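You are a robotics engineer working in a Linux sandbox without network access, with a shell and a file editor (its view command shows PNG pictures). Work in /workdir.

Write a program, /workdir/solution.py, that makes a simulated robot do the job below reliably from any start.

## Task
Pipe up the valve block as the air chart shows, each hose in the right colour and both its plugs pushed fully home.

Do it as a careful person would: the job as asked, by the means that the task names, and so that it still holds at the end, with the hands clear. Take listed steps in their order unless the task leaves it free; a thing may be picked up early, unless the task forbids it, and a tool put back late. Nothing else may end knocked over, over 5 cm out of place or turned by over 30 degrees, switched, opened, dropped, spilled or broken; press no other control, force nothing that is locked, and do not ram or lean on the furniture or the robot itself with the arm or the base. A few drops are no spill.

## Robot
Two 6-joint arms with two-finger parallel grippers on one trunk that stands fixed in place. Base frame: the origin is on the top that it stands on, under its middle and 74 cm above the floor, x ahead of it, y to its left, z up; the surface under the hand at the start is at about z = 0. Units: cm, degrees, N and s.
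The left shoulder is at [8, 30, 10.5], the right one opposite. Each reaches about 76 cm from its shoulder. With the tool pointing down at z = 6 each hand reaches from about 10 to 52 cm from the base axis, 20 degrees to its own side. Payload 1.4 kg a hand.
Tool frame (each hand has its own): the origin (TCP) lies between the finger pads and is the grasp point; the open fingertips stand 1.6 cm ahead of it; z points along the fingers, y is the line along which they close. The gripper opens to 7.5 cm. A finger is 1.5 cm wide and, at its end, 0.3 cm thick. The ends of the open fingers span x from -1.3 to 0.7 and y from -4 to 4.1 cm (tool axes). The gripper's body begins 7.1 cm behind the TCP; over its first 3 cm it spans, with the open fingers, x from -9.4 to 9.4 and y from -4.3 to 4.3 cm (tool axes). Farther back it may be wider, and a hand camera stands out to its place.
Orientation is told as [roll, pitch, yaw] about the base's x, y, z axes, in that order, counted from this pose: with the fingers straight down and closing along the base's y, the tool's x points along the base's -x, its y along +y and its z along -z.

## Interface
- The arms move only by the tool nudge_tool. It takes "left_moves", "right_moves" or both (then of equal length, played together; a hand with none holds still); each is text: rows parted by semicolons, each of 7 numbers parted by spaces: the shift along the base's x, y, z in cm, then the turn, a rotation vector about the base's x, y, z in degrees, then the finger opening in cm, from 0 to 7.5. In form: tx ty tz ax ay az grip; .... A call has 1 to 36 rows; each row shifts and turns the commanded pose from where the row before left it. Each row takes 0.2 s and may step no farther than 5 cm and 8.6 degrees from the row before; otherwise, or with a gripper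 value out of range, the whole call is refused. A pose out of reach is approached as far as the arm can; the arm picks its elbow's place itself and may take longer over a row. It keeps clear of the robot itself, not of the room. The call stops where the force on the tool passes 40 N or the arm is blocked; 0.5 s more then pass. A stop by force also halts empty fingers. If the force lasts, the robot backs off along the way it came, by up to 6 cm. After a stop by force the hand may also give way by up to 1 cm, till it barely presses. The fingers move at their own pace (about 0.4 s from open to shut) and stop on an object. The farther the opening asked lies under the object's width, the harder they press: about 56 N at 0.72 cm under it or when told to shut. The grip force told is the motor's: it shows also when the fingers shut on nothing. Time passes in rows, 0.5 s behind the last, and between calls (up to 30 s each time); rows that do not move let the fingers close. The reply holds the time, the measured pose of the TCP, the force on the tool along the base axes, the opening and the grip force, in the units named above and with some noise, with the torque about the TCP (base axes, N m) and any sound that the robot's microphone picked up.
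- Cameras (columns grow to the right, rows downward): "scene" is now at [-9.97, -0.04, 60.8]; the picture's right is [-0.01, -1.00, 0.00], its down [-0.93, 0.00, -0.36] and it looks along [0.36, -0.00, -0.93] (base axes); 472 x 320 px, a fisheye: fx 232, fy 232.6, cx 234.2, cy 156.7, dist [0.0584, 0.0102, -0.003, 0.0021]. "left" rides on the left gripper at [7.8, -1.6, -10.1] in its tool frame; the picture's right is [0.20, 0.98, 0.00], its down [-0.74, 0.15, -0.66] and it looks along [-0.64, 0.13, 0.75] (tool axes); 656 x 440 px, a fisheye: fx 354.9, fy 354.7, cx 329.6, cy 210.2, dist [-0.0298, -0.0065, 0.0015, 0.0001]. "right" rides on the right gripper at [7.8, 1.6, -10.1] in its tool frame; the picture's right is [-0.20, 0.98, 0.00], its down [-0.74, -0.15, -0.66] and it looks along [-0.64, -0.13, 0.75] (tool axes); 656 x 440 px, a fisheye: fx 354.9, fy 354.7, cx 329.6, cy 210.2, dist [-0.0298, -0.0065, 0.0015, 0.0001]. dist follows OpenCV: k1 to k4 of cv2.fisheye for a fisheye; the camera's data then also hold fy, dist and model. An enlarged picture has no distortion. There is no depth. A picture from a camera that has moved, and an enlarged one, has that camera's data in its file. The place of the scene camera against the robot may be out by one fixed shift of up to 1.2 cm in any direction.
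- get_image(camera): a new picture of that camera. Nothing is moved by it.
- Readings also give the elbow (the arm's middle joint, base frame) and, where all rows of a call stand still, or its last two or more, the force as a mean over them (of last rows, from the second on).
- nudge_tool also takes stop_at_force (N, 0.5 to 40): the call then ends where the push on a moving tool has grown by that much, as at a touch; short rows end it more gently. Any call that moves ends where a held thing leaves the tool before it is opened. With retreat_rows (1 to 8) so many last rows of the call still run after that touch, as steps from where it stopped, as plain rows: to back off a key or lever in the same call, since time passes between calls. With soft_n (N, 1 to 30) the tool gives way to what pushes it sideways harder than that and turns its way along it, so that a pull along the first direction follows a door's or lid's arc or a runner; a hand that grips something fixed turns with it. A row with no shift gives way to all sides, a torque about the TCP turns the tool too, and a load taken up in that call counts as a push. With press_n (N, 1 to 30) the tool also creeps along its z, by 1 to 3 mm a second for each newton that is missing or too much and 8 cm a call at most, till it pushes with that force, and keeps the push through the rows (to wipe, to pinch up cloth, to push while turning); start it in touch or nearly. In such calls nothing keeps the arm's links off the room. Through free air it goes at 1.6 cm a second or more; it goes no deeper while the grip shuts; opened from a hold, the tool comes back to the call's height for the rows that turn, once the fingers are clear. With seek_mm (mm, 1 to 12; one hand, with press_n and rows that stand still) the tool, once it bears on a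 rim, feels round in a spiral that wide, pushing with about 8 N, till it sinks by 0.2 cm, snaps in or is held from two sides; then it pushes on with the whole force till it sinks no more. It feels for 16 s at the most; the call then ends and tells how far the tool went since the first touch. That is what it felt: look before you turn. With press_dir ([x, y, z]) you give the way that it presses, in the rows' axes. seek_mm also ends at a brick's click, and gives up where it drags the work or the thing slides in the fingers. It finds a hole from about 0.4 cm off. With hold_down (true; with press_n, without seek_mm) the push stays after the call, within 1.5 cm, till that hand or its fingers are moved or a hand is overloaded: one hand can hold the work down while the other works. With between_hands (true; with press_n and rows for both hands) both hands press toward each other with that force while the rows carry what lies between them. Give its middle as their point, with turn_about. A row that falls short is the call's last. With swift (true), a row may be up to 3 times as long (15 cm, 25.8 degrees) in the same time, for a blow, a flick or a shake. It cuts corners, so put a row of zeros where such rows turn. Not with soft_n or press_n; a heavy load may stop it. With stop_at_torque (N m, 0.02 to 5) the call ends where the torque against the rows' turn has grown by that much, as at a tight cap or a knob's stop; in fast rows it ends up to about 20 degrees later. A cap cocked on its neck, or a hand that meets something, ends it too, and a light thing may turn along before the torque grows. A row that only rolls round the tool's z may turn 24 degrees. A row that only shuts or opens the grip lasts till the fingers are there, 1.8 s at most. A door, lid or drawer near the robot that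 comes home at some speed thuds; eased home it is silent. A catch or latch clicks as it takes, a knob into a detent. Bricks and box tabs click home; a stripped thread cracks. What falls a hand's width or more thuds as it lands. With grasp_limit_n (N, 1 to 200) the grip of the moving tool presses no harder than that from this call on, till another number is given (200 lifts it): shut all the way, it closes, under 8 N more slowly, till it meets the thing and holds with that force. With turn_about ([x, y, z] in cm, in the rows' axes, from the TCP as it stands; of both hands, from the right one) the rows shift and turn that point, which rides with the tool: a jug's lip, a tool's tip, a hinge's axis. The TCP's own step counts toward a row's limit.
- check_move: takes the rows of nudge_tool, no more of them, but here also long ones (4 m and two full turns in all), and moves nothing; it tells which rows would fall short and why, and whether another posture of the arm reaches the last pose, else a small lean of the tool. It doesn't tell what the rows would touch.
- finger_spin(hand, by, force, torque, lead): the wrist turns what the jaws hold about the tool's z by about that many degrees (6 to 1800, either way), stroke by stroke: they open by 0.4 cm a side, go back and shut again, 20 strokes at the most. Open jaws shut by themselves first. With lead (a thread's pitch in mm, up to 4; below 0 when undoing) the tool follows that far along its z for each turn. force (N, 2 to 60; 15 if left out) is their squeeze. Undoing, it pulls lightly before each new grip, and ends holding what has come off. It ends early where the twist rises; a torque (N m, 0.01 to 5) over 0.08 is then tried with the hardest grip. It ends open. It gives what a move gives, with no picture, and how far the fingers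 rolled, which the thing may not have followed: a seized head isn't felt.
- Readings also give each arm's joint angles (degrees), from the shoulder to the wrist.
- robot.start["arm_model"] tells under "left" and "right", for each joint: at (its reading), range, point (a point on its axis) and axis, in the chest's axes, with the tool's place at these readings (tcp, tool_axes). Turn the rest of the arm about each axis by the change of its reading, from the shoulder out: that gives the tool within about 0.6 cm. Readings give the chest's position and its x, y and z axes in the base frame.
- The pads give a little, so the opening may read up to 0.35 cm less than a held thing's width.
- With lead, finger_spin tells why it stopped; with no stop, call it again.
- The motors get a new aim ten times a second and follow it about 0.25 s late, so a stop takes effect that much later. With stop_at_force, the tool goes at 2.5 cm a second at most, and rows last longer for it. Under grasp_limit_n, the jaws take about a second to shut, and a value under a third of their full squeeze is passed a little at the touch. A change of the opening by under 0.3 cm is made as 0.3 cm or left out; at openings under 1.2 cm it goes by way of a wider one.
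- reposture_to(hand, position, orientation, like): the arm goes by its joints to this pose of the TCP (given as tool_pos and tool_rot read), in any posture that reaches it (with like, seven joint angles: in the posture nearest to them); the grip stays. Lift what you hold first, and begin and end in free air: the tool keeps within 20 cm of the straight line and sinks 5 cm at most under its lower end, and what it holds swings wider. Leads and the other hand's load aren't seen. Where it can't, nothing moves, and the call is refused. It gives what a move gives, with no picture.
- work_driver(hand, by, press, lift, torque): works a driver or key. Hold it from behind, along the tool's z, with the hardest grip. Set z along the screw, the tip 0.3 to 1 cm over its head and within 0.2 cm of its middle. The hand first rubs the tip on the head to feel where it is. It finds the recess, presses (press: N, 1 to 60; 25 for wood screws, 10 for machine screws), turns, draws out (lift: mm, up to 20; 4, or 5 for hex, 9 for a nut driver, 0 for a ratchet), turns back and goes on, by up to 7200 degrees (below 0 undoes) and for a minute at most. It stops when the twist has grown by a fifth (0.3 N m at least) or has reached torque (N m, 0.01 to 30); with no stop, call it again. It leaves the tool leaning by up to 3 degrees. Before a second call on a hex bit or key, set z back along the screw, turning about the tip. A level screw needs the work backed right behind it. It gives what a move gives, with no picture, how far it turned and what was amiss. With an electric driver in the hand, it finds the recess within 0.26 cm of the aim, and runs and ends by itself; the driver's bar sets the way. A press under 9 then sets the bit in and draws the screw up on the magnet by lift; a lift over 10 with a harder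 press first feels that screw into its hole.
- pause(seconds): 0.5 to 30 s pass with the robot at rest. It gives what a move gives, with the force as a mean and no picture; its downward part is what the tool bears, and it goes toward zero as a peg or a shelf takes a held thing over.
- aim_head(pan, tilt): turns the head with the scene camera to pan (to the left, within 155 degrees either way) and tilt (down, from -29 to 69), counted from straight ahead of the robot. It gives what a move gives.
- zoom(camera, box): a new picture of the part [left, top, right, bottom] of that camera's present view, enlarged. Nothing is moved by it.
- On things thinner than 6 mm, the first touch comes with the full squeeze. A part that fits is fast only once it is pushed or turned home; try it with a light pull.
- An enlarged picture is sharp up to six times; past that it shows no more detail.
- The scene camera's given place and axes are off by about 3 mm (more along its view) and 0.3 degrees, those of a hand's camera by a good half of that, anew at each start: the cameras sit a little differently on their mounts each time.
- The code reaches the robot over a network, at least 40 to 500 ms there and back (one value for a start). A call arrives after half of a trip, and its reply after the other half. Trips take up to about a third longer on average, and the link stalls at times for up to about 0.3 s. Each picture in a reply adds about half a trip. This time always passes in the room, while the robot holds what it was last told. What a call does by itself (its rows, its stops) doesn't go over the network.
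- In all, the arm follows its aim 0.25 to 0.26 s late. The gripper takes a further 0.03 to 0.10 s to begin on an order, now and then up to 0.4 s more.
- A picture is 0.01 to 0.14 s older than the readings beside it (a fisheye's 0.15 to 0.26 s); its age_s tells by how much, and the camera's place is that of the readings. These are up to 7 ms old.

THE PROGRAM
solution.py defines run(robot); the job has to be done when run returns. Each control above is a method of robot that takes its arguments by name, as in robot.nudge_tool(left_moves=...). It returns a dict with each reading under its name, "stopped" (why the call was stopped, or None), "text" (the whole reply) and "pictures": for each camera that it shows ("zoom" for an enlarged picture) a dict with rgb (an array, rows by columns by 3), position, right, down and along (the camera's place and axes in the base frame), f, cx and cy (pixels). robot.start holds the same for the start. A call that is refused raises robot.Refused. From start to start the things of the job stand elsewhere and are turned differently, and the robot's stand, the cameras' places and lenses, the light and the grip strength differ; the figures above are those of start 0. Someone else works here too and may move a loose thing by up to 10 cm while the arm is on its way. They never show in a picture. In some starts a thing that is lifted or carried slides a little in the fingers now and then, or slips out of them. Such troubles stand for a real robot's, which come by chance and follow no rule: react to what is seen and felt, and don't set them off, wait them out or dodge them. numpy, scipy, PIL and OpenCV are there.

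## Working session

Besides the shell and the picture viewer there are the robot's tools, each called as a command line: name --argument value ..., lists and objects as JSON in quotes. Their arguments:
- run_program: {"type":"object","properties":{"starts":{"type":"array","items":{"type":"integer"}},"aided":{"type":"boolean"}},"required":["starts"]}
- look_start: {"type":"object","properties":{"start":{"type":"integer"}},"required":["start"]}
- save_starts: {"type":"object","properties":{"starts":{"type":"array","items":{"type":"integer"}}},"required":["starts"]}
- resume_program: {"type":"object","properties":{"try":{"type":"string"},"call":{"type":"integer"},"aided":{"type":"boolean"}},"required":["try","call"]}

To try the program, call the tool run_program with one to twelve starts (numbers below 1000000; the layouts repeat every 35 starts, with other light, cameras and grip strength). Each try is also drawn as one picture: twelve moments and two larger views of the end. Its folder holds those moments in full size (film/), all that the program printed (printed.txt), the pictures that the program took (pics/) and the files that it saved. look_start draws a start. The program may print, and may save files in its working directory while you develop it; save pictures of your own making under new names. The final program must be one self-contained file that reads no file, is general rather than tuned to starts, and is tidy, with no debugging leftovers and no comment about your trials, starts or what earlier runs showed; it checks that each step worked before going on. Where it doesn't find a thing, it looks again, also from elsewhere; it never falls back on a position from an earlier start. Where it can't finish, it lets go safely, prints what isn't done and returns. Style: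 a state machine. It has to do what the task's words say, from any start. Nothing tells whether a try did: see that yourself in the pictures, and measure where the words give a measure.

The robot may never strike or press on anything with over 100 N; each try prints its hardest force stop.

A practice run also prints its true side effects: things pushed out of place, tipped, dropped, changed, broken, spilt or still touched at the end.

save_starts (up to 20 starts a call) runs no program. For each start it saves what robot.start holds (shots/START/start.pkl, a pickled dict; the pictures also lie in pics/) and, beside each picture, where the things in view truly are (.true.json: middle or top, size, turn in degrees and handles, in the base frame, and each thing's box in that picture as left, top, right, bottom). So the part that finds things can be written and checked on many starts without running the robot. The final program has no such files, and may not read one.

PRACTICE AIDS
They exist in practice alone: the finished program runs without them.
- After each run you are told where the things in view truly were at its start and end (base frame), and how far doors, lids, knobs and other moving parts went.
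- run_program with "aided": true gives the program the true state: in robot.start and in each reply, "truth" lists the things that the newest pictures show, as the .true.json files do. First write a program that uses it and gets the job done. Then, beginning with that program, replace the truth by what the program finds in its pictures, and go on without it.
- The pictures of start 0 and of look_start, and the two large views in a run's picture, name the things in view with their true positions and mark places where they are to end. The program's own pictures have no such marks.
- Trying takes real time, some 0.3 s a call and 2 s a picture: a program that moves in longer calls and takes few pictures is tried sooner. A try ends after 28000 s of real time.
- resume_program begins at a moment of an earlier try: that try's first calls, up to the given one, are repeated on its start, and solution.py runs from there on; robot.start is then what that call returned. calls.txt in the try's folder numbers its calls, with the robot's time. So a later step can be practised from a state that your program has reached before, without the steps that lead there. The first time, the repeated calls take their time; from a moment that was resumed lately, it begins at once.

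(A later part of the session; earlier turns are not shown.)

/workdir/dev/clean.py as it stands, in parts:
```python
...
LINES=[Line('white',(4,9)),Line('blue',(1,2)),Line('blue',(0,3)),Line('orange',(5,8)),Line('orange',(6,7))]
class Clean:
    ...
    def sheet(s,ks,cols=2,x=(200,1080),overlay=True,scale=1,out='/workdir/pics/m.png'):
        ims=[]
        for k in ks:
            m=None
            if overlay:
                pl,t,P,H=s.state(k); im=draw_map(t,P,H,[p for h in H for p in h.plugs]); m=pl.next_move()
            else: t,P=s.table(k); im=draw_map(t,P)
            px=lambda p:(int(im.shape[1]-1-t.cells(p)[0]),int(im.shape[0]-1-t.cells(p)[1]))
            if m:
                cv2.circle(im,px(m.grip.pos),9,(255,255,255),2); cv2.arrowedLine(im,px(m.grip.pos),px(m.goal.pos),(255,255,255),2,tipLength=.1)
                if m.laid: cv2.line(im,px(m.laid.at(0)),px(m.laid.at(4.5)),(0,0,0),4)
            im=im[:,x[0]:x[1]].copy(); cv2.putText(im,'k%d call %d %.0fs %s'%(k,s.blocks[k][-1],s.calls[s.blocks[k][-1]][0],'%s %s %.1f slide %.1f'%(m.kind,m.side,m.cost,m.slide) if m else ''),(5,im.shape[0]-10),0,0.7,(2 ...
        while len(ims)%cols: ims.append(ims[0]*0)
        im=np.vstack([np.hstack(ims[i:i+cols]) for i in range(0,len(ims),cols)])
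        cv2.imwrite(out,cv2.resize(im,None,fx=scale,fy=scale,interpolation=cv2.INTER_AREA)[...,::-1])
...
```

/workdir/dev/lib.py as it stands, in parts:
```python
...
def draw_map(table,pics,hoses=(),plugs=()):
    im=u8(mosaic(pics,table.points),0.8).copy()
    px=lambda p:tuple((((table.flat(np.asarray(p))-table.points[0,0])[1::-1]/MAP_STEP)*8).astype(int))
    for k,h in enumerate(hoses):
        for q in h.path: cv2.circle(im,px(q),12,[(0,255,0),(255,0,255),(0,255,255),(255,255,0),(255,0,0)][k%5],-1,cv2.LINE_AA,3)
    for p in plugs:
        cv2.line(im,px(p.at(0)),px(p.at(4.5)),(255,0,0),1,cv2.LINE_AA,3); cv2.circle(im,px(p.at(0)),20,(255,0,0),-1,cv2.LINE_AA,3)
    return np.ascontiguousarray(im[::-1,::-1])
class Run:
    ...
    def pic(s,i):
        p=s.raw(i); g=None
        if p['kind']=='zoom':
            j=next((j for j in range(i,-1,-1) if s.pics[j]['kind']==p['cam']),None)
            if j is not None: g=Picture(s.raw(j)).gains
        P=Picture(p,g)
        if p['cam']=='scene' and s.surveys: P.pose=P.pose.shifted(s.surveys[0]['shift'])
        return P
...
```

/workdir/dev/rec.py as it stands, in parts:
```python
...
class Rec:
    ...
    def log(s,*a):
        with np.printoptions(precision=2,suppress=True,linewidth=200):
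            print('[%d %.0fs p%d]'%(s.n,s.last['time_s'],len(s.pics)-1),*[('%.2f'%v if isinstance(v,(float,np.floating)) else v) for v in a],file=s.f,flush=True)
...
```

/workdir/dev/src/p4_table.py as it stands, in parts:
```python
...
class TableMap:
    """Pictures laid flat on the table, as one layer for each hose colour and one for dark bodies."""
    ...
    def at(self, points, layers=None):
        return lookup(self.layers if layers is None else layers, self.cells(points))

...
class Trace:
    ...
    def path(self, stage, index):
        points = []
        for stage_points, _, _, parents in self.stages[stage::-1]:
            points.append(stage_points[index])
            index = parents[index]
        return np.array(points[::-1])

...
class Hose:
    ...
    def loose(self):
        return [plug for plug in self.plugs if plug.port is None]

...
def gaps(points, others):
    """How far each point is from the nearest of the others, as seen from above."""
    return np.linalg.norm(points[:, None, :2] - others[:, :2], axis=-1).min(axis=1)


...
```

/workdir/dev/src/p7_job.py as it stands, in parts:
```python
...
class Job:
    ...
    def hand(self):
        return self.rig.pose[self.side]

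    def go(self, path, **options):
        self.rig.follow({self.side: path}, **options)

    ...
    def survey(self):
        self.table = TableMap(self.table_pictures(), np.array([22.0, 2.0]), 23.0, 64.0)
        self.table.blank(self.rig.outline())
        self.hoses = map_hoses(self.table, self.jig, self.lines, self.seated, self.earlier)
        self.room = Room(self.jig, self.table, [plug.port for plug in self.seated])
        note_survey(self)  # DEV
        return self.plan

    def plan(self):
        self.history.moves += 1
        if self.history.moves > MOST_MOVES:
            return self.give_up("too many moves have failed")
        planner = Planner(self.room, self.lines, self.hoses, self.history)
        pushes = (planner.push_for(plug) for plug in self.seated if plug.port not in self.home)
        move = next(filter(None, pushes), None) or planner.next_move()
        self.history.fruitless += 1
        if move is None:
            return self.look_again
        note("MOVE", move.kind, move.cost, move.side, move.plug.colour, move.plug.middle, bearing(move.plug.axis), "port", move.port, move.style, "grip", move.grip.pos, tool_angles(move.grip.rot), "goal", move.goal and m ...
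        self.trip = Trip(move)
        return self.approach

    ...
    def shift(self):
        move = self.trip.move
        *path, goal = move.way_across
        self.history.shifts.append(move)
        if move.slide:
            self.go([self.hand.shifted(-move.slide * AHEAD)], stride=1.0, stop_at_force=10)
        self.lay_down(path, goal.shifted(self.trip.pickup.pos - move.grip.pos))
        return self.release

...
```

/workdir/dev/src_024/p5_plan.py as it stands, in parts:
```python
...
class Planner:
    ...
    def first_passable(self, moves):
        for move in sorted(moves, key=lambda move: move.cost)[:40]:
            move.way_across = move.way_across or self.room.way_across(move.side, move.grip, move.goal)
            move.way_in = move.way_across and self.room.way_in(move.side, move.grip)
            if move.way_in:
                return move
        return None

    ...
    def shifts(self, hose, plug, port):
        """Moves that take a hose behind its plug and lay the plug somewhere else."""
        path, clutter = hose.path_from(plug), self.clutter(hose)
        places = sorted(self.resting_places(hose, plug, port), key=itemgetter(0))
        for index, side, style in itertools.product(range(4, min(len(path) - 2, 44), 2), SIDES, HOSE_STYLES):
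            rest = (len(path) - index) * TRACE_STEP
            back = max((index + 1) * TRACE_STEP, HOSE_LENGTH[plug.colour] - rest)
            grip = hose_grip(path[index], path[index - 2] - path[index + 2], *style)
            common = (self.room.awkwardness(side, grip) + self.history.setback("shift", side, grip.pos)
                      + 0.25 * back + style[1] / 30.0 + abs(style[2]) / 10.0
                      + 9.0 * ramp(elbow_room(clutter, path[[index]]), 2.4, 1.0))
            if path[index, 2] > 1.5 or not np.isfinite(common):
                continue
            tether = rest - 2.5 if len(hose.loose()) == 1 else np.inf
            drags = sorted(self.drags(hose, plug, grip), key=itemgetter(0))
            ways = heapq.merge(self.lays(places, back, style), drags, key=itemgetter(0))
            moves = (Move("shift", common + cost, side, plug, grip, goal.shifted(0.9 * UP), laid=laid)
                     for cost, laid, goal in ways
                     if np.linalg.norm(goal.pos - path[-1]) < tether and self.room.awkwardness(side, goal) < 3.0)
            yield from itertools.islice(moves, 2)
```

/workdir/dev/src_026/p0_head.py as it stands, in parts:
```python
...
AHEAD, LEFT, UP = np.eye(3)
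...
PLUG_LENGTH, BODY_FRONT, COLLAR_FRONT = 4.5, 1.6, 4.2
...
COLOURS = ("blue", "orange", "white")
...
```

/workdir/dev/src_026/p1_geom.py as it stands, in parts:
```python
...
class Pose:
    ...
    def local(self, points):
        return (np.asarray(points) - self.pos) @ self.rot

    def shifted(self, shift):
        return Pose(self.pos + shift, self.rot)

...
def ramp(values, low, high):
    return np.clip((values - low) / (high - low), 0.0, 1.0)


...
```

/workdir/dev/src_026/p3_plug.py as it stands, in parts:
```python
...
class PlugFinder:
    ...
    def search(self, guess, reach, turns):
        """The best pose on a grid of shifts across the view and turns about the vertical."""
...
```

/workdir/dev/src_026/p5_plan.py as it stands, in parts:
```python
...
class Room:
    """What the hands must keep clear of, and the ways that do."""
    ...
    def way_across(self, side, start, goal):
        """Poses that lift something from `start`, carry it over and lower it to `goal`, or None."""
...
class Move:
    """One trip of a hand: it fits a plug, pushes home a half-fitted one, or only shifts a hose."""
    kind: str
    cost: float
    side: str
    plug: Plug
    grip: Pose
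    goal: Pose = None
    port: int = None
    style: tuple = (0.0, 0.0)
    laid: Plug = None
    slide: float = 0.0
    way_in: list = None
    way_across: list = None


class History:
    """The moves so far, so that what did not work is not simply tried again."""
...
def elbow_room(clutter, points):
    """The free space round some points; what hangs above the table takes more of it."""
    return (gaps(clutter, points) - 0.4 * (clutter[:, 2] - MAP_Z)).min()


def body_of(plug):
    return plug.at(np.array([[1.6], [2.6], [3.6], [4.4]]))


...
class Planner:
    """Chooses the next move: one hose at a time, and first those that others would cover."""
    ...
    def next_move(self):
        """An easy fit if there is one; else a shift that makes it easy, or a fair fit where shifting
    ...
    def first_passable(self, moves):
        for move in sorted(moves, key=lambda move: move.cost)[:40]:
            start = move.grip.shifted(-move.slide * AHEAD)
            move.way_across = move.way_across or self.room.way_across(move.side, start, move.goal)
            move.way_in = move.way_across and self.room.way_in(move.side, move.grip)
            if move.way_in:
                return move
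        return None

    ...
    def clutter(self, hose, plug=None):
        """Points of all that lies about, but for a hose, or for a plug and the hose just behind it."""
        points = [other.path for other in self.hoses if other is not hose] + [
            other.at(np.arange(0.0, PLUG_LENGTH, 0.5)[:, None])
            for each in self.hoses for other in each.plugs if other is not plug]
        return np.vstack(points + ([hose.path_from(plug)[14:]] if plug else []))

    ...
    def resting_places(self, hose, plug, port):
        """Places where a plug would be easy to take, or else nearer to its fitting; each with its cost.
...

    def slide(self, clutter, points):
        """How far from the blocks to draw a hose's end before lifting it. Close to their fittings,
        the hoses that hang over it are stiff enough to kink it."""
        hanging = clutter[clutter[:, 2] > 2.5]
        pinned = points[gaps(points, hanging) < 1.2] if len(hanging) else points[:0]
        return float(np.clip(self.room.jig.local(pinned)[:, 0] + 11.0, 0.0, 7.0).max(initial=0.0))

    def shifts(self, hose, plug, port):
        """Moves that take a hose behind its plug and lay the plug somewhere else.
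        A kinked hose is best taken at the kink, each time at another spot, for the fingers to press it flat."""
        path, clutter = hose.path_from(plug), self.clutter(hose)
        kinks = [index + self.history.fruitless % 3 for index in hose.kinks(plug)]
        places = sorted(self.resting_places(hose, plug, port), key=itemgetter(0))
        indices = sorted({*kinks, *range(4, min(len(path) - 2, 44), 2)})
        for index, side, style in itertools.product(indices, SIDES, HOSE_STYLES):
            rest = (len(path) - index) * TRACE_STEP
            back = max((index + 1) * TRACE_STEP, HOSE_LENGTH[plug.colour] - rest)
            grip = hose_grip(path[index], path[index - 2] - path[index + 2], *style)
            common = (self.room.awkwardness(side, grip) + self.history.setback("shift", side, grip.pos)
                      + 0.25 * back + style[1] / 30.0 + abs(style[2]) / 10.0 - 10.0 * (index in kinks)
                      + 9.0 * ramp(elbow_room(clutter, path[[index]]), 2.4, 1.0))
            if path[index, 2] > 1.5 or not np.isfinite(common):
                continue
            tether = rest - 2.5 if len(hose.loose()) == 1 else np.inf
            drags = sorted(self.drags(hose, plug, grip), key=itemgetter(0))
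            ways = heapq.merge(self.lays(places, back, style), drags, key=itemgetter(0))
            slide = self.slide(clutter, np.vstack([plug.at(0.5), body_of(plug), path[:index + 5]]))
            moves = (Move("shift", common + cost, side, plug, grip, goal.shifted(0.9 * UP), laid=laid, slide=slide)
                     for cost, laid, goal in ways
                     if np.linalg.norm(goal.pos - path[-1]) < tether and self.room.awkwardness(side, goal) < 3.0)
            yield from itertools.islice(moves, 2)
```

View /workdir/pics/m.png

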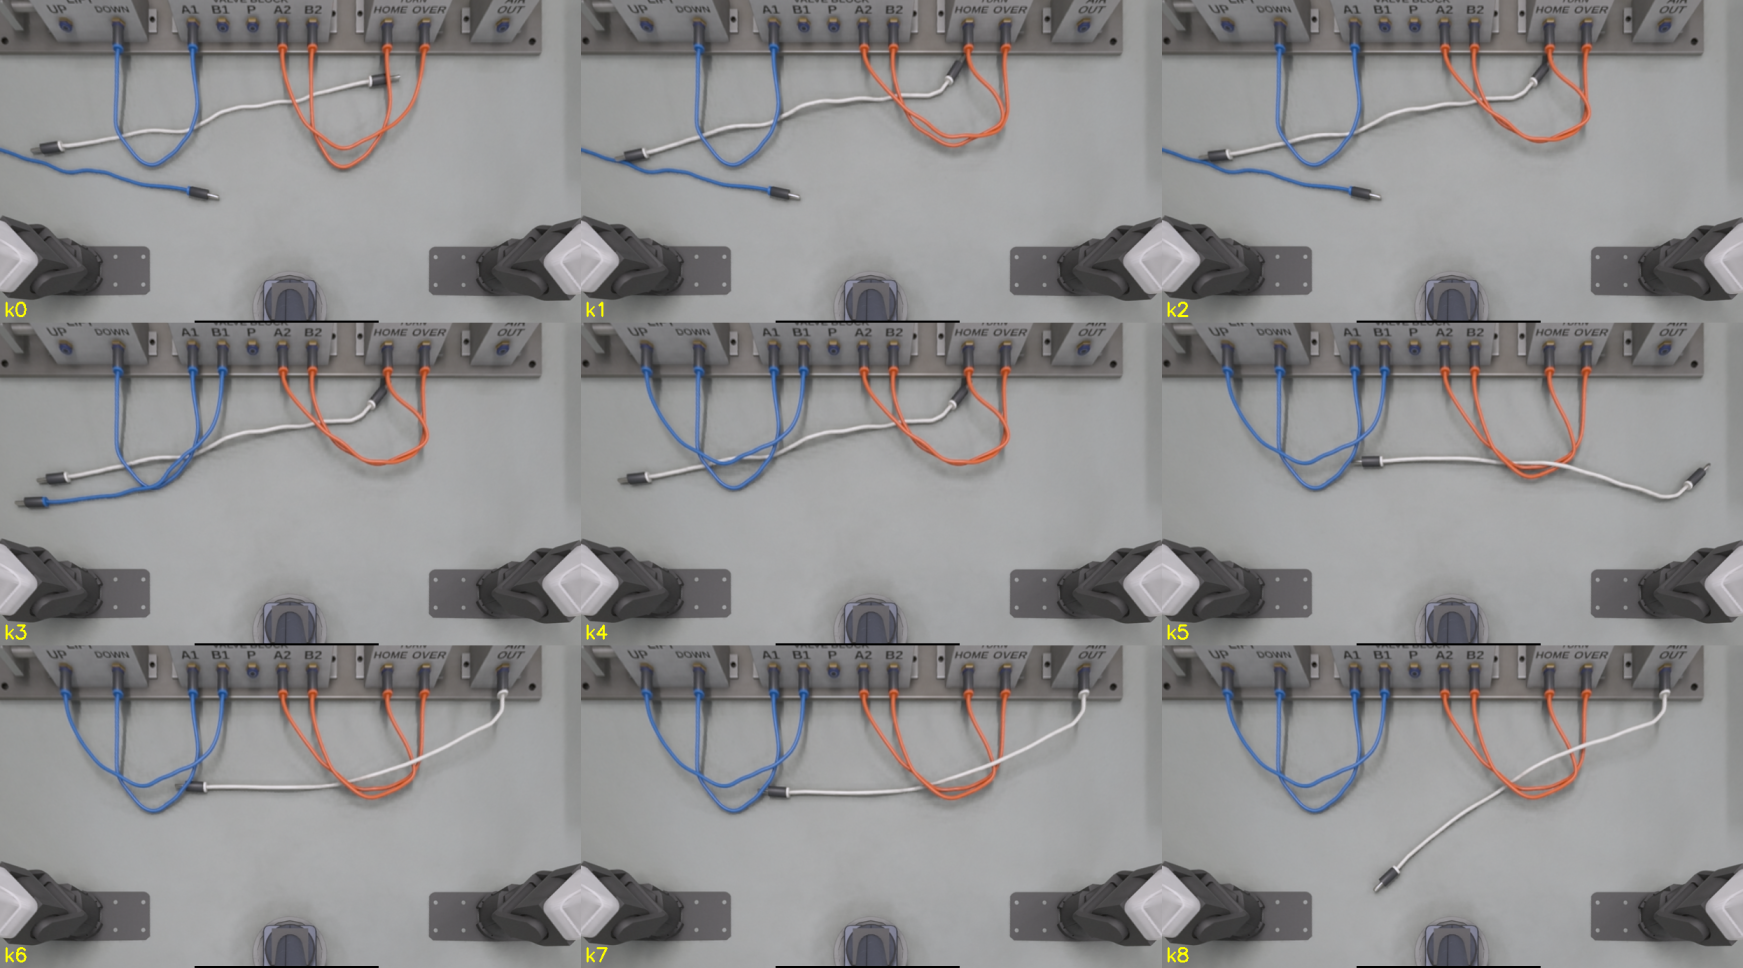

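```bash
cd /workdir/dev; cp -r src src_029; python - <<'E'
def sub(p,a,b):
    s=open(p).read(); assert s.count(a)==1,(p,a,s.count(a)); open(p,'w').write(s.replace(a,b))
P='src/p5_plan.py'
sub(P,"    slide: float = 0.0\n","")
sub(P,'''            start = move.grip.shifted(-move.slide * AHEAD)
            move.way_across = move.way_across or self.room.way_across(move.side, start, move.goal)
''','''            move.way_across = move.way_across or self.room.way_across(move.side, move.grip, move.goal)
''')
s=open(P).read(); a=s.index("    def slide(self"); b=s.index("    def shifts(self")
s=s[:a]+'''    def pinning(self, clutter, plug):
        """From 0 to 1, how firmly fitted hoses hold a plug down. Close to their fittings they are so stiff
        that lifting it would kink its hose; it has to be drawn out from far behind instead."""
        points, hanging = plug.at(np.arange(0.5, PLUG_LENGTH + 2.0)[:, None]), clutter[clutter[:, 2] > 2.5]
        pinned = points[gaps(points, hanging) < 1.0] if len(hanging) else points[:0]
        return ramp(self.room.jig.local(pinned)[:, 0], -11.0, -6.0).max(initial=0.0)

'''+s[b:]; open(P,'w').write(s)
sub(P,'''        places = sorted(self.resting_places(hose, plug, port), key=itemgetter(0))
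''','''        pinning = self.pinning(clutter, plug)
        places = sorted(((cost + 8.0 * pinning, laid) for cost, laid in self.resting_places(hose, plug, port)),
                        key=itemgetter(0))
''')
sub(P,'''                      + 9.0 * ramp(elbow_room(clutter, path[[index]]), 2.4, 1.0))
''','''                      + 9.0 * ramp(elbow_room(clutter, path[[index]]), 2.4, 1.0)
                      + 10.0 * pinning * ramp(back, 12.0, 6.0))
''')
sub(P,'''            slide = self.slide(clutter, np.vstack([plug.at(0.5), body_of(plug), path[:index + 5]]))
''','')
sub(P,", laid=laid, slide=slide)",", laid=laid)")
J='src/p7_job.py'
sub(J,'''        if move.slide:
            self.go([self.hand.shifted(-move.slide * AHEAD)], stride=1.0, stop_at_force=10)
''','')
sub(J,''', "slide", move.slide)''',')')
E
sed -i "s/%s %s %.1f slide %.1f'%(m.kind,m.side,m.cost,m.slide)/%s %s %.1f'%(m.kind,m.side,m.cost)/" clean.py
./build.sh dev dev/shim.py; cat lib.py | head -20; cat > k10.py <<'E'
from s5 import *
import multiprocessing as mp
def one(name):
    out=[]; r=Run(name); L=[l for l in open(r.dir+'/log.txt') if 'MOVE' in l or 'STATE survey' in l]; k=-1
    for l in L:
        if 'STATE' in l: k+=1; continue
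        if 'shift' not in l: continue
        t,P,jig,seated,H=survey(r,k,{c:[] for c in COLOURS})
        if not seated: continue
        pl=Planner(Room(jig,t,[p.port for p in seated]),LINES,H,History())
        mid=np.array(re.search(r'\[([^]]*)\]',l.split('MOVE')[1])[1].split(),float)
        h,p=min(((h,p) for h in H for p in h.loose()),key=lambda x:np.linalg.norm(x[1].middle-mid))
        pin=pl.pinning(pl.clutter(h),p)
        if pin>0:
            m=pl.next_move(); out.append('%s k%d pin %.2f plug %s was %s now %s %.1f %s %s>%s'%(name,k,pin,p.middle[:2].round(),re.search(r'grip \[.*?\]',l)[0],m.kind,m.cost,m.plug.middle[:2].round(),m.grip.pos[:2].round(),m.goal.pos[:2].round()))
    return out
if __name__=='__main__':
    names=[d[14:] for g in sys.argv[1].split() for d in sorted(glob.glob('/workdir/runs/'+g))]
    with mp.Pool(2) as pool:
        for o in pool.imap(one,names):
            if o: print('\n'.join(o))
E
time python k10.py '020* 021* 022* 023* 028* 029*'
```

```text
2091 solution.py
import glob,pickle,sys,time
sys.path.insert(0,'/workdir/dev')
from mont import mont
def note(*a): pass
for _f in sorted(glob.glob('/workdir/dev/src/p*.py')): exec(compile(open(_f).read(),_f,'exec'))
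np.set_printoptions(precision=2,suppress=True,linewidth=170)
def load(r): return pickle.load(open(glob.glob('/workdir/runs/'+r)[0]+'/out.pkl','rb'))
def u8(i,g=1.): return (255*np.clip(i/255,0,1)**g).astype(np.uint8)
def draw_plug(pic,plug,outline,half=170,g=0.6):
    im=u8(pic.rgb,g).copy(); pts,_=PlugFinder(pic,plug.colour,outline).edges(plug.middle[None],plug.axis[None])
    for q in pic.pixels(pts[0]): cv2.circle(im,tuple((q*8).astype(int)),9,(0,255,0),-1,cv2.LINE_AA,3)
    c=pic.pixels(plug.at(2.7)); 
    return cv2.getRectSubPix(im,(2*half,2*half),(float(c[0]),float(c[1])))
def tool_of(p):
    h=p['cam']; rd=p['read']
    return Pose(np.array(rd[h+'_tool_pos']),Rotation.from_euler('xyz',rd[h+'_tool_rot'],degrees=True).as_matrix()@TOOL_DOWN)
def true_plugs(truth):
    out=[]
    for k,t in enumerate(truth):
        if 'plug' in t['name']: out.append((t['name'].split()[0],np.array(t['centre'])))
020_start105 k5 pin 0.25 plug [27. 13.] was grip [23.35  2.8   1.18] now shift 6.6 [27. 13.] [23.  3.]>[20.  3.]
020_start105 k12 pin 1.00 plug [ 30. -11.] was grip [33.13 -1.61  1.2 ] now shift 26.7 [ 30. -11.] [30. 11.]>[30. 21.]
020_start105 k13 pin 1.00 plug [ 32. -10.] was grip [31.17 14.4   1.02] now shift 31.2 [ 32. -10.] [31. 14.]>[31. 20.]
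020_start105 k14 pin 1.00 plug [ 32. -10.] was grip [31.09  9.38  1.02] now shift 26.1 [ 32. -10.] [31.  9.]>[24. 17.]
020_start105 k15 pin 1.00 plug [ 32. -10.] was grip [28.61 11.99  1.02] now shift 26.1 [ 32. -10.] [31.  9.]>[24. 17.]
020_start105 k16 pin 1.00 plug [ 32. -10.] was grip [31.09  9.39  1.02] now shift 25.5 [ 32. -10.] [31.  9.]>[24. 17.]
020_start105 k17 pin 1.00 plug [ 32. -10.] was grip [28.61 11.99  1.02] now shift 26.0 [ 32. -10.] [31.  9.]>[24. 17.]
020_start105 k18 pin 1.00 plug [ 32. -10.] was grip [31.09  9.38  1.02] now shift 25.7 [ 32. -10.] [31.  9.]>[24. 17.]
020_start105 k21 pin 1.00 plug [ 32. -10.] was grip [33.84 11.55  1.2 ] now shift 32.5 [ 32. -10.] [34. 12.]>[30. 16.]
020_start105 k22 pin 1.00 plug [ 33. -10.] was grip [28.55 11.44  1.2 ] now shift 30.3 [ 33. -10.] [29. 11.]>[28. 17.]
020_start105 k23 pin 1.00 plug [32. -9.] was grip [28.49 15.41  1.02] now shift 45.9 [32. -9.] [28. 15.]>[20.  4.]
020_start105 k25 pin 1.00 plug [33. -9.] was grip [28.31 15.79  1.02] now shift 38.5 [33. -9.] [29. 15.]>[20. -2.]
020_start109 k12 pin 0.73 plug [28. -8.] was grip [23.99 -1.82  1.18] now shift 11.9 [28. -8.] [22.  4.]>[21.  4.]
020_start124 k6 pin 1.00 plug [34.  3.] was grip [28.85 -0.    1.02] now shift 15.0 [34.  3.] [ 23. -14.]>[ 25. -24.]
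021_start149 k8 pin 0.59 plug [28.  8.] was grip [24.74  4.57  1.18] now shift 10.8 [28.  8.] [20. -2.]>[21.  0.]
021_start149 k10 pin 1.00 plug [ 33. -14.] was grip [31.74 -7.42  1.2 ] now shift 14.4 [ 33. -14.] [30.  2.]>[22.  8.]
021_start149 k11 pin 1.00 plug [ 34. -14.] was grip [30.5   2.05  1.18] now shift 14.2 [ 34. -14.] [30.  2.]>[23.  8.]
021_start149 k12 pin 1.00 plug [ 33. -13.] was grip [ 27.82 -17.75   1.02] now shift 15.2 [ 33. -13.] [ 22. -20.]>[ 20. -26.]
021_start154 k10 pin 0.16 plug [28. -1.] was grip [23.43  4.24  1.18] now shift 7.9 [28. -1.] [23.  4.]>[ 28. -18.]
021_start154 k14 pin 0.06 plug [27.  3.] was grip [27.21 10.99  1.18] now shift 3.6 [27.  3.] [27. 11.]>[19. 17.]
021_start76 k10 pin 1.00 plug [36.  1.] was grip [28.82  7.59  1.02] now shift 12.2 [36.  1.] [26. 10.]>[18. 16.]
022_start184 k9 pin 1.00 plug [ 33. -13.] was grip [32.18 -5.96  1.2 ] now shift 14.7 [ 33. -13.] [30.  6.]>[22. 12.]
022_start184 k10 pin 1.00 plug [ 34. -13.] was grip [31.65 -5.29  1.02] now shift 13.8 [ 34. -13.] [29.  6.]>[21. 12.]
022_start184 k11 pin 1.00 plug [ 34. -13.] was grip [32.55 -8.34  1.2 ] now shift 14.4 [ 34. -13.] [29.  6.]>[27. 16.]
022_start184 k12 pin 0.03 plug [27. 13.] was grip [26.6   8.06  1.18] now shift 2.2 [27. 13.] [27.  8.]>[22.  7.]
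022_start185 k6 pin 0.20 plug [28.  5.] was grip [26.81 -2.22  1.18] now shift 5.5 [28.  5.] [26. -5.]>[26. -1.]
022_start189 k12 pin 0.50 plug [28.  0.] was grip [30.74  6.93  1.18] now shift 13.6 [28.  0.] [23. 16.]>[20. 26.]
022_start189 k13 pin 0.52 plug [28. -1.] was grip [30.95  6.7   1.18] now shift 13.3 [28. -1.] [24. 17.]>[22. 26.]
022_start189 k25 pin 1.00 plug [36. 29.] was grip [32.9  33.82  1.2 ] now shift 24.3 [36. 29.] [32. 30.]>[23. 34.]
022_start191 k6 pin 1.00 plug [35. -1.] was grip [29.31  4.03  1.02] now shift 18.7 [35. -1.] [27.  6.]>[20. 14.]
023_start211 k11 pin 0.14 plug [ 29. -25.] was grip [ 18.63 -11.86   1.18] now shift 9.7 [ 29. -25.] [ 19. -12.]>[ 25. -20.]
023_start213 k3 pin 0.01 plug [27. -8.] was grip [23.84 -3.08  1.18] now shift 2.9 [27. -8.] [24. -3.]>[21.  2.]
023_start219 k12 pin 0.02 plug [27. 11.] was grip [26.3   5.94  1.18] now shift 1.9 [27. 11.] [26.  6.]>[19.  2.]
023_start225 k11 pin 1.00 plug [34.  5.] was grip [30.71 -0.36  1.18] now shift 15.4 [34.  5.] [ 23. -15.]>[ 25. -25.]
023_start225 k14 pin 1.00 plug [ 34. -26.] was grip [ 30.38 -19.26   1.02] now shift 21.4 [ 34. -26.] [ 28. -18.]>[ 22. -10.]
023_start225 k15 pin 1.00 plug [ 35. -24.] was grip [ 27.66 -21.02   1.18] now shift 20.3 [ 35. -24.] [ 24. -14.]>[22. -4.]
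023_start225 k17 pin 1.00 plug [ 36. -22.] was grip [ 30.42 -23.17   1.02] now shift 20.1 [ 36. -22.] [ 23. -13.]>[21. -3.]
023_start225 k18 pin 1.00 plug [ 36. -24.] was grip [ 27.49 -20.34   1.02] now shift 21.5 [ 36. -24.] [ 25. -17.]>[22. -7.]
023_start225 k20 pin 1.00 plug [ 34. -31.] was grip [ 27.08 -26.77   1.18] now shift 21.1 [ 34. -31.] [ 26. -22.]>[ 19. -15.]
023_start225 k22 pin 1.00 plug [ 32. -32.] was grip [ 25.66 -27.64   1.18] now shift 15.2 [ 32. -32.] [ 25. -25.]>[ 19. -18.]
028_start289 k0 pin 1.00 plug [ 34. -14.] was grip [32.2  -7.08  1.2 ] now shift 13.6 [ 34. -14.] [30.  5.]>[22. 11.]
028_start289 k1 pin 1.00 plug [ 34. -14.] was grip [32.77 -7.81  1.2 ] now shift 13.6 [ 34. -14.] [30.  5.]>[22. 11.]
028_start289 k2 pin 1.00 plug [ 34. -14.] was grip [32.13 -7.88  1.02] now shift 13.7 [ 34. -14.] [30.  4.]>[22. 10.]
028_start289 k7 pin 1.00 plug [ 34. -14.] was grip [29.49  4.33  1.18] now shift 13.7 [ 34. -14.] [29.  4.]>[21. 10.]
029_start289 k0 pin 1.00 plug [ 34. -14.] was grip [32.75 -9.38  1.2 ] now shift 13.6 [ 34. -14.] [30.  5.]>[22. 11.]
029_start289 k1 pin 1.00 plug [ 35. -13.] was grip [31.62 -9.36  1.02] now shift 15.0 [ 35. -13.] [31.  4.]>[22. 10.]
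029_start289 k4 pin 1.00 plug [ 35. -14.] was grip [31.34 -9.31  1.18] now shift 14.4 [ 35. -14.] [30.  4.]>[27. 14.]
real	4m37.583s
user	8m53.936s
sys	0m2.810s
```

resume_program --try "024_start289" --call 420

```text
start 289: the program ran to its end; ended at 1102 s after 236 calls; force stops 0; side effects: none; picture: runs/030_start289/film.png
truly, at the start (base frame, cm): blue air hose middle [33.5, 22.2, 0.4]; blue hose plug middle [32.6, 41.2, 0.6], turned -177.0 degrees; blue hose plug middle [34.8, 3.2, 0.7], turned 4.0 degrees; blue air hose middle [20.7, 30.9, 0.3]; blue hose plug middle [25.7, 49.2, 0.7], turned -19.0 degrees; blue hose plug middle [16.8, 12.3, 0.7], turned 165.0 degrees; orange air hose middle [32.0, -20.9, 0.4]; orange hose plug middle [30.5, -1.9, 1.2], turned 173.0 degrees; orange hose plug middle [34.6, -39.7, 0.6], turned 7.0 degrees; orange air hose middle [28.5, -10.4, 0.5]; orange hose plug middle [33.2, 7.9, 0.9], turned -26.0 degrees; orange hose plug middle [26.9, -29.3, 0.6], turned 178.0 degrees; white air hose middle [28.1, 10.5, 0.3]; white hose plug middle [23.3, 34.6, 0.7], turned 10.0 degrees; white hose plug middle [33.2, -13.5, 0.7], turned 10.0 degrees; blue stock tote middle [32.0, -55.0, 3.8], turned -90.0 degrees
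truly, at the end (base frame, cm): blue air hose middle [27.0, 18.5, 2.6]; blue hose plug middle [36.8, 23.0, 4.5], turned 88.0 degrees; blue hose plug middle [36.8, 13.0, 4.5], turned -91.0 degrees; blue air hose middle [28.0, 19.4, 3.4]; blue hose plug middle [36.8, 30.0, 4.5], turned -90.0 degrees; blue hose plug middle [36.8, 9.0, 4.5], turned -92.0 degrees; orange air hose middle [26.9, -8.1, 2.8]; orange hose plug middle [36.8, -3.0, 4.5], turned 90.0 degrees; orange hose plug middle [36.8, -13.0, 4.5], turned 91.0 degrees; orange air hose middle [27.6, -8.4, 3.2]; orange hose plug middle [36.8, 1.0, 4.5], turned -90.0 degrees; orange hose plug middle [36.9, -18.0, 4.5], turned -90.0 degrees; white air hose middle [27.2, -11.6, 3.7]; white hose plug middle [36.8, 5.0, 4.5], turned 90.0 degrees; white hose plug middle [36.8, -28.5, 4.5], turned 90.0 degrees
All hoses are fitted.
```

```bash
cd /workdir/runs; r=030; grep -E "MOVE|SNAG|BUG|RESULT|offset" ${r}_start289/log.txt | cut -c1-230; cd ../dev; cat > maps.py <<'E'
from replay import *
r=Run(sys.argv[1]); ims=[]; ks=eval(sys.argv[2]) if len(sys.argv)>2 else range(9)
for k in ks:
    if k>=len(r.surveys): break
    v=r.surveys[k]; P=[r.pic(i) for i in range(v['pic']-2,v['pic']+1)]; t=TableMap(P,np.array([22,2,0]),23,64)
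    im=draw_map(t,P)[:,150:1130].copy(); cv2.putText(im,'k%d'%k,(5,im.shape[0]-10),0,0.9,(255,255,0),2); ims.append(im)
while len(ims)%3: ims.append(ims[0]*0)
im=np.vstack([np.hstack(ims[i:i+3]) for i in range(0,len(ims),3)])
cv2.imwrite('/workdir/pics/m.png',cv2.resize(im,None,fx=.55,fy=.55,interpolation=cv2.INTER_AREA)[...,::-1])
E
python maps.py 030_start289
```

```text
[12 701s p9] MOVE shift 13.64 right white [ 33.67 -13.95   0.7 ] -82.50 port None (0.0, 0.0) grip [29.9   4.67  1.18] [94.5  8.   0. ] goal [22.08 10.9   2.08] laid [25.85 -7.71  0.7 ]
[15 718s p10] offset [-0.22  0.27  0.1 ] 0.73
[33 755s p16] MOVE fit 0.04 left blue [17.26 12.07  0.7 ] -105.00 port 3 (0, 0) grip [17.72 13.79  1.57] [-105.   38.    0.] goal [30.41  8.64  5.37] laid None
[36 769s p17] offset [ 0.2  -1.54  0.9 ] 0.79
[70 816s p30] RESULT True 1.49
[80 829s p36] MOVE shift 11.11 left blue [18.73 36.55  0.7 ] 97.50 port None (0.0, 0.0) grip [19.86 25.81  1.18] [-79.56   8.     0.  ] goal [24.07 24.29  2.08] laid [27.01 35.22  0.7 ]
[83 844s p37] offset [ 0.21 -1.27  0.52] 0.86
[101 882s p43] MOVE fit 0.25 left blue [20.67 35.55  0.7 ] 82.50 port 0 (0, 0) grip [20.44 33.78  1.57] [82.5 38.   0. ] goal [30.43 29.64  5.37] laid None
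[104 897s p44] offset [-0.57  0.47  0.28] 0.90
[134 937s p56] RESULT True 1.48
[144 948s p62] MOVE fit 0.00 left white [25.27 39.55  0.7 ] 82.50 port 4 (0, 0) grip [25.04 37.78  1.57] [82.5 38.   0. ] goal [30.4   4.64  5.37] laid None
[147 962s p63] offset [-0.55  0.87  0.52] 0.84
[181 1016s p76] RESULT True 1.53
[191 1030s p82] MOVE fit 0.34 right white [ 25.24 -22.53   0.7 ] -37.50 port 9 (0, 0) grip [ 23.83 -21.45   1.57] [-37.5  38.    0. ] goal [ 30.37 -28.86   5.37] laid None
[194 1046s p83] offset [-0.07  0.27 -0.14] 0.98
[229 1090s p97] RESULT True 1.65
```

View /workdir/pics/m.png

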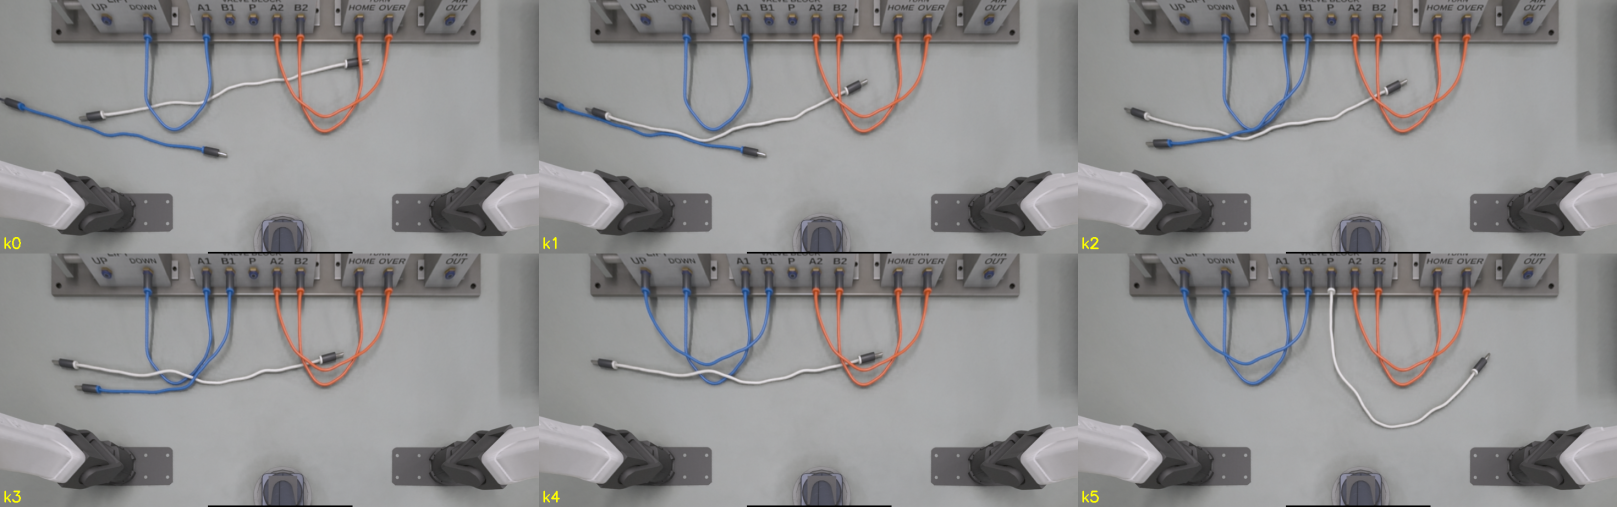

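```bash
cd /workdir/dev; ./build.sh dev; cp -r src src_031; cat build.sh
```

```text
2074 solution.py
#!/bin/bash
# build.sh dev | clean
cd /workdir
if [ "$1" = clean ]; then cat dev/src/p*.py | grep -v '# DEV$' | cat -s > /tmp/s.py; python dev/tidy.py /tmp/s.py > solution.py
else cat dev/src/p*.py dev/rec.py "${@:2}" > solution.py; fi
python -m py_compile solution.py && wc -l solution.py
```

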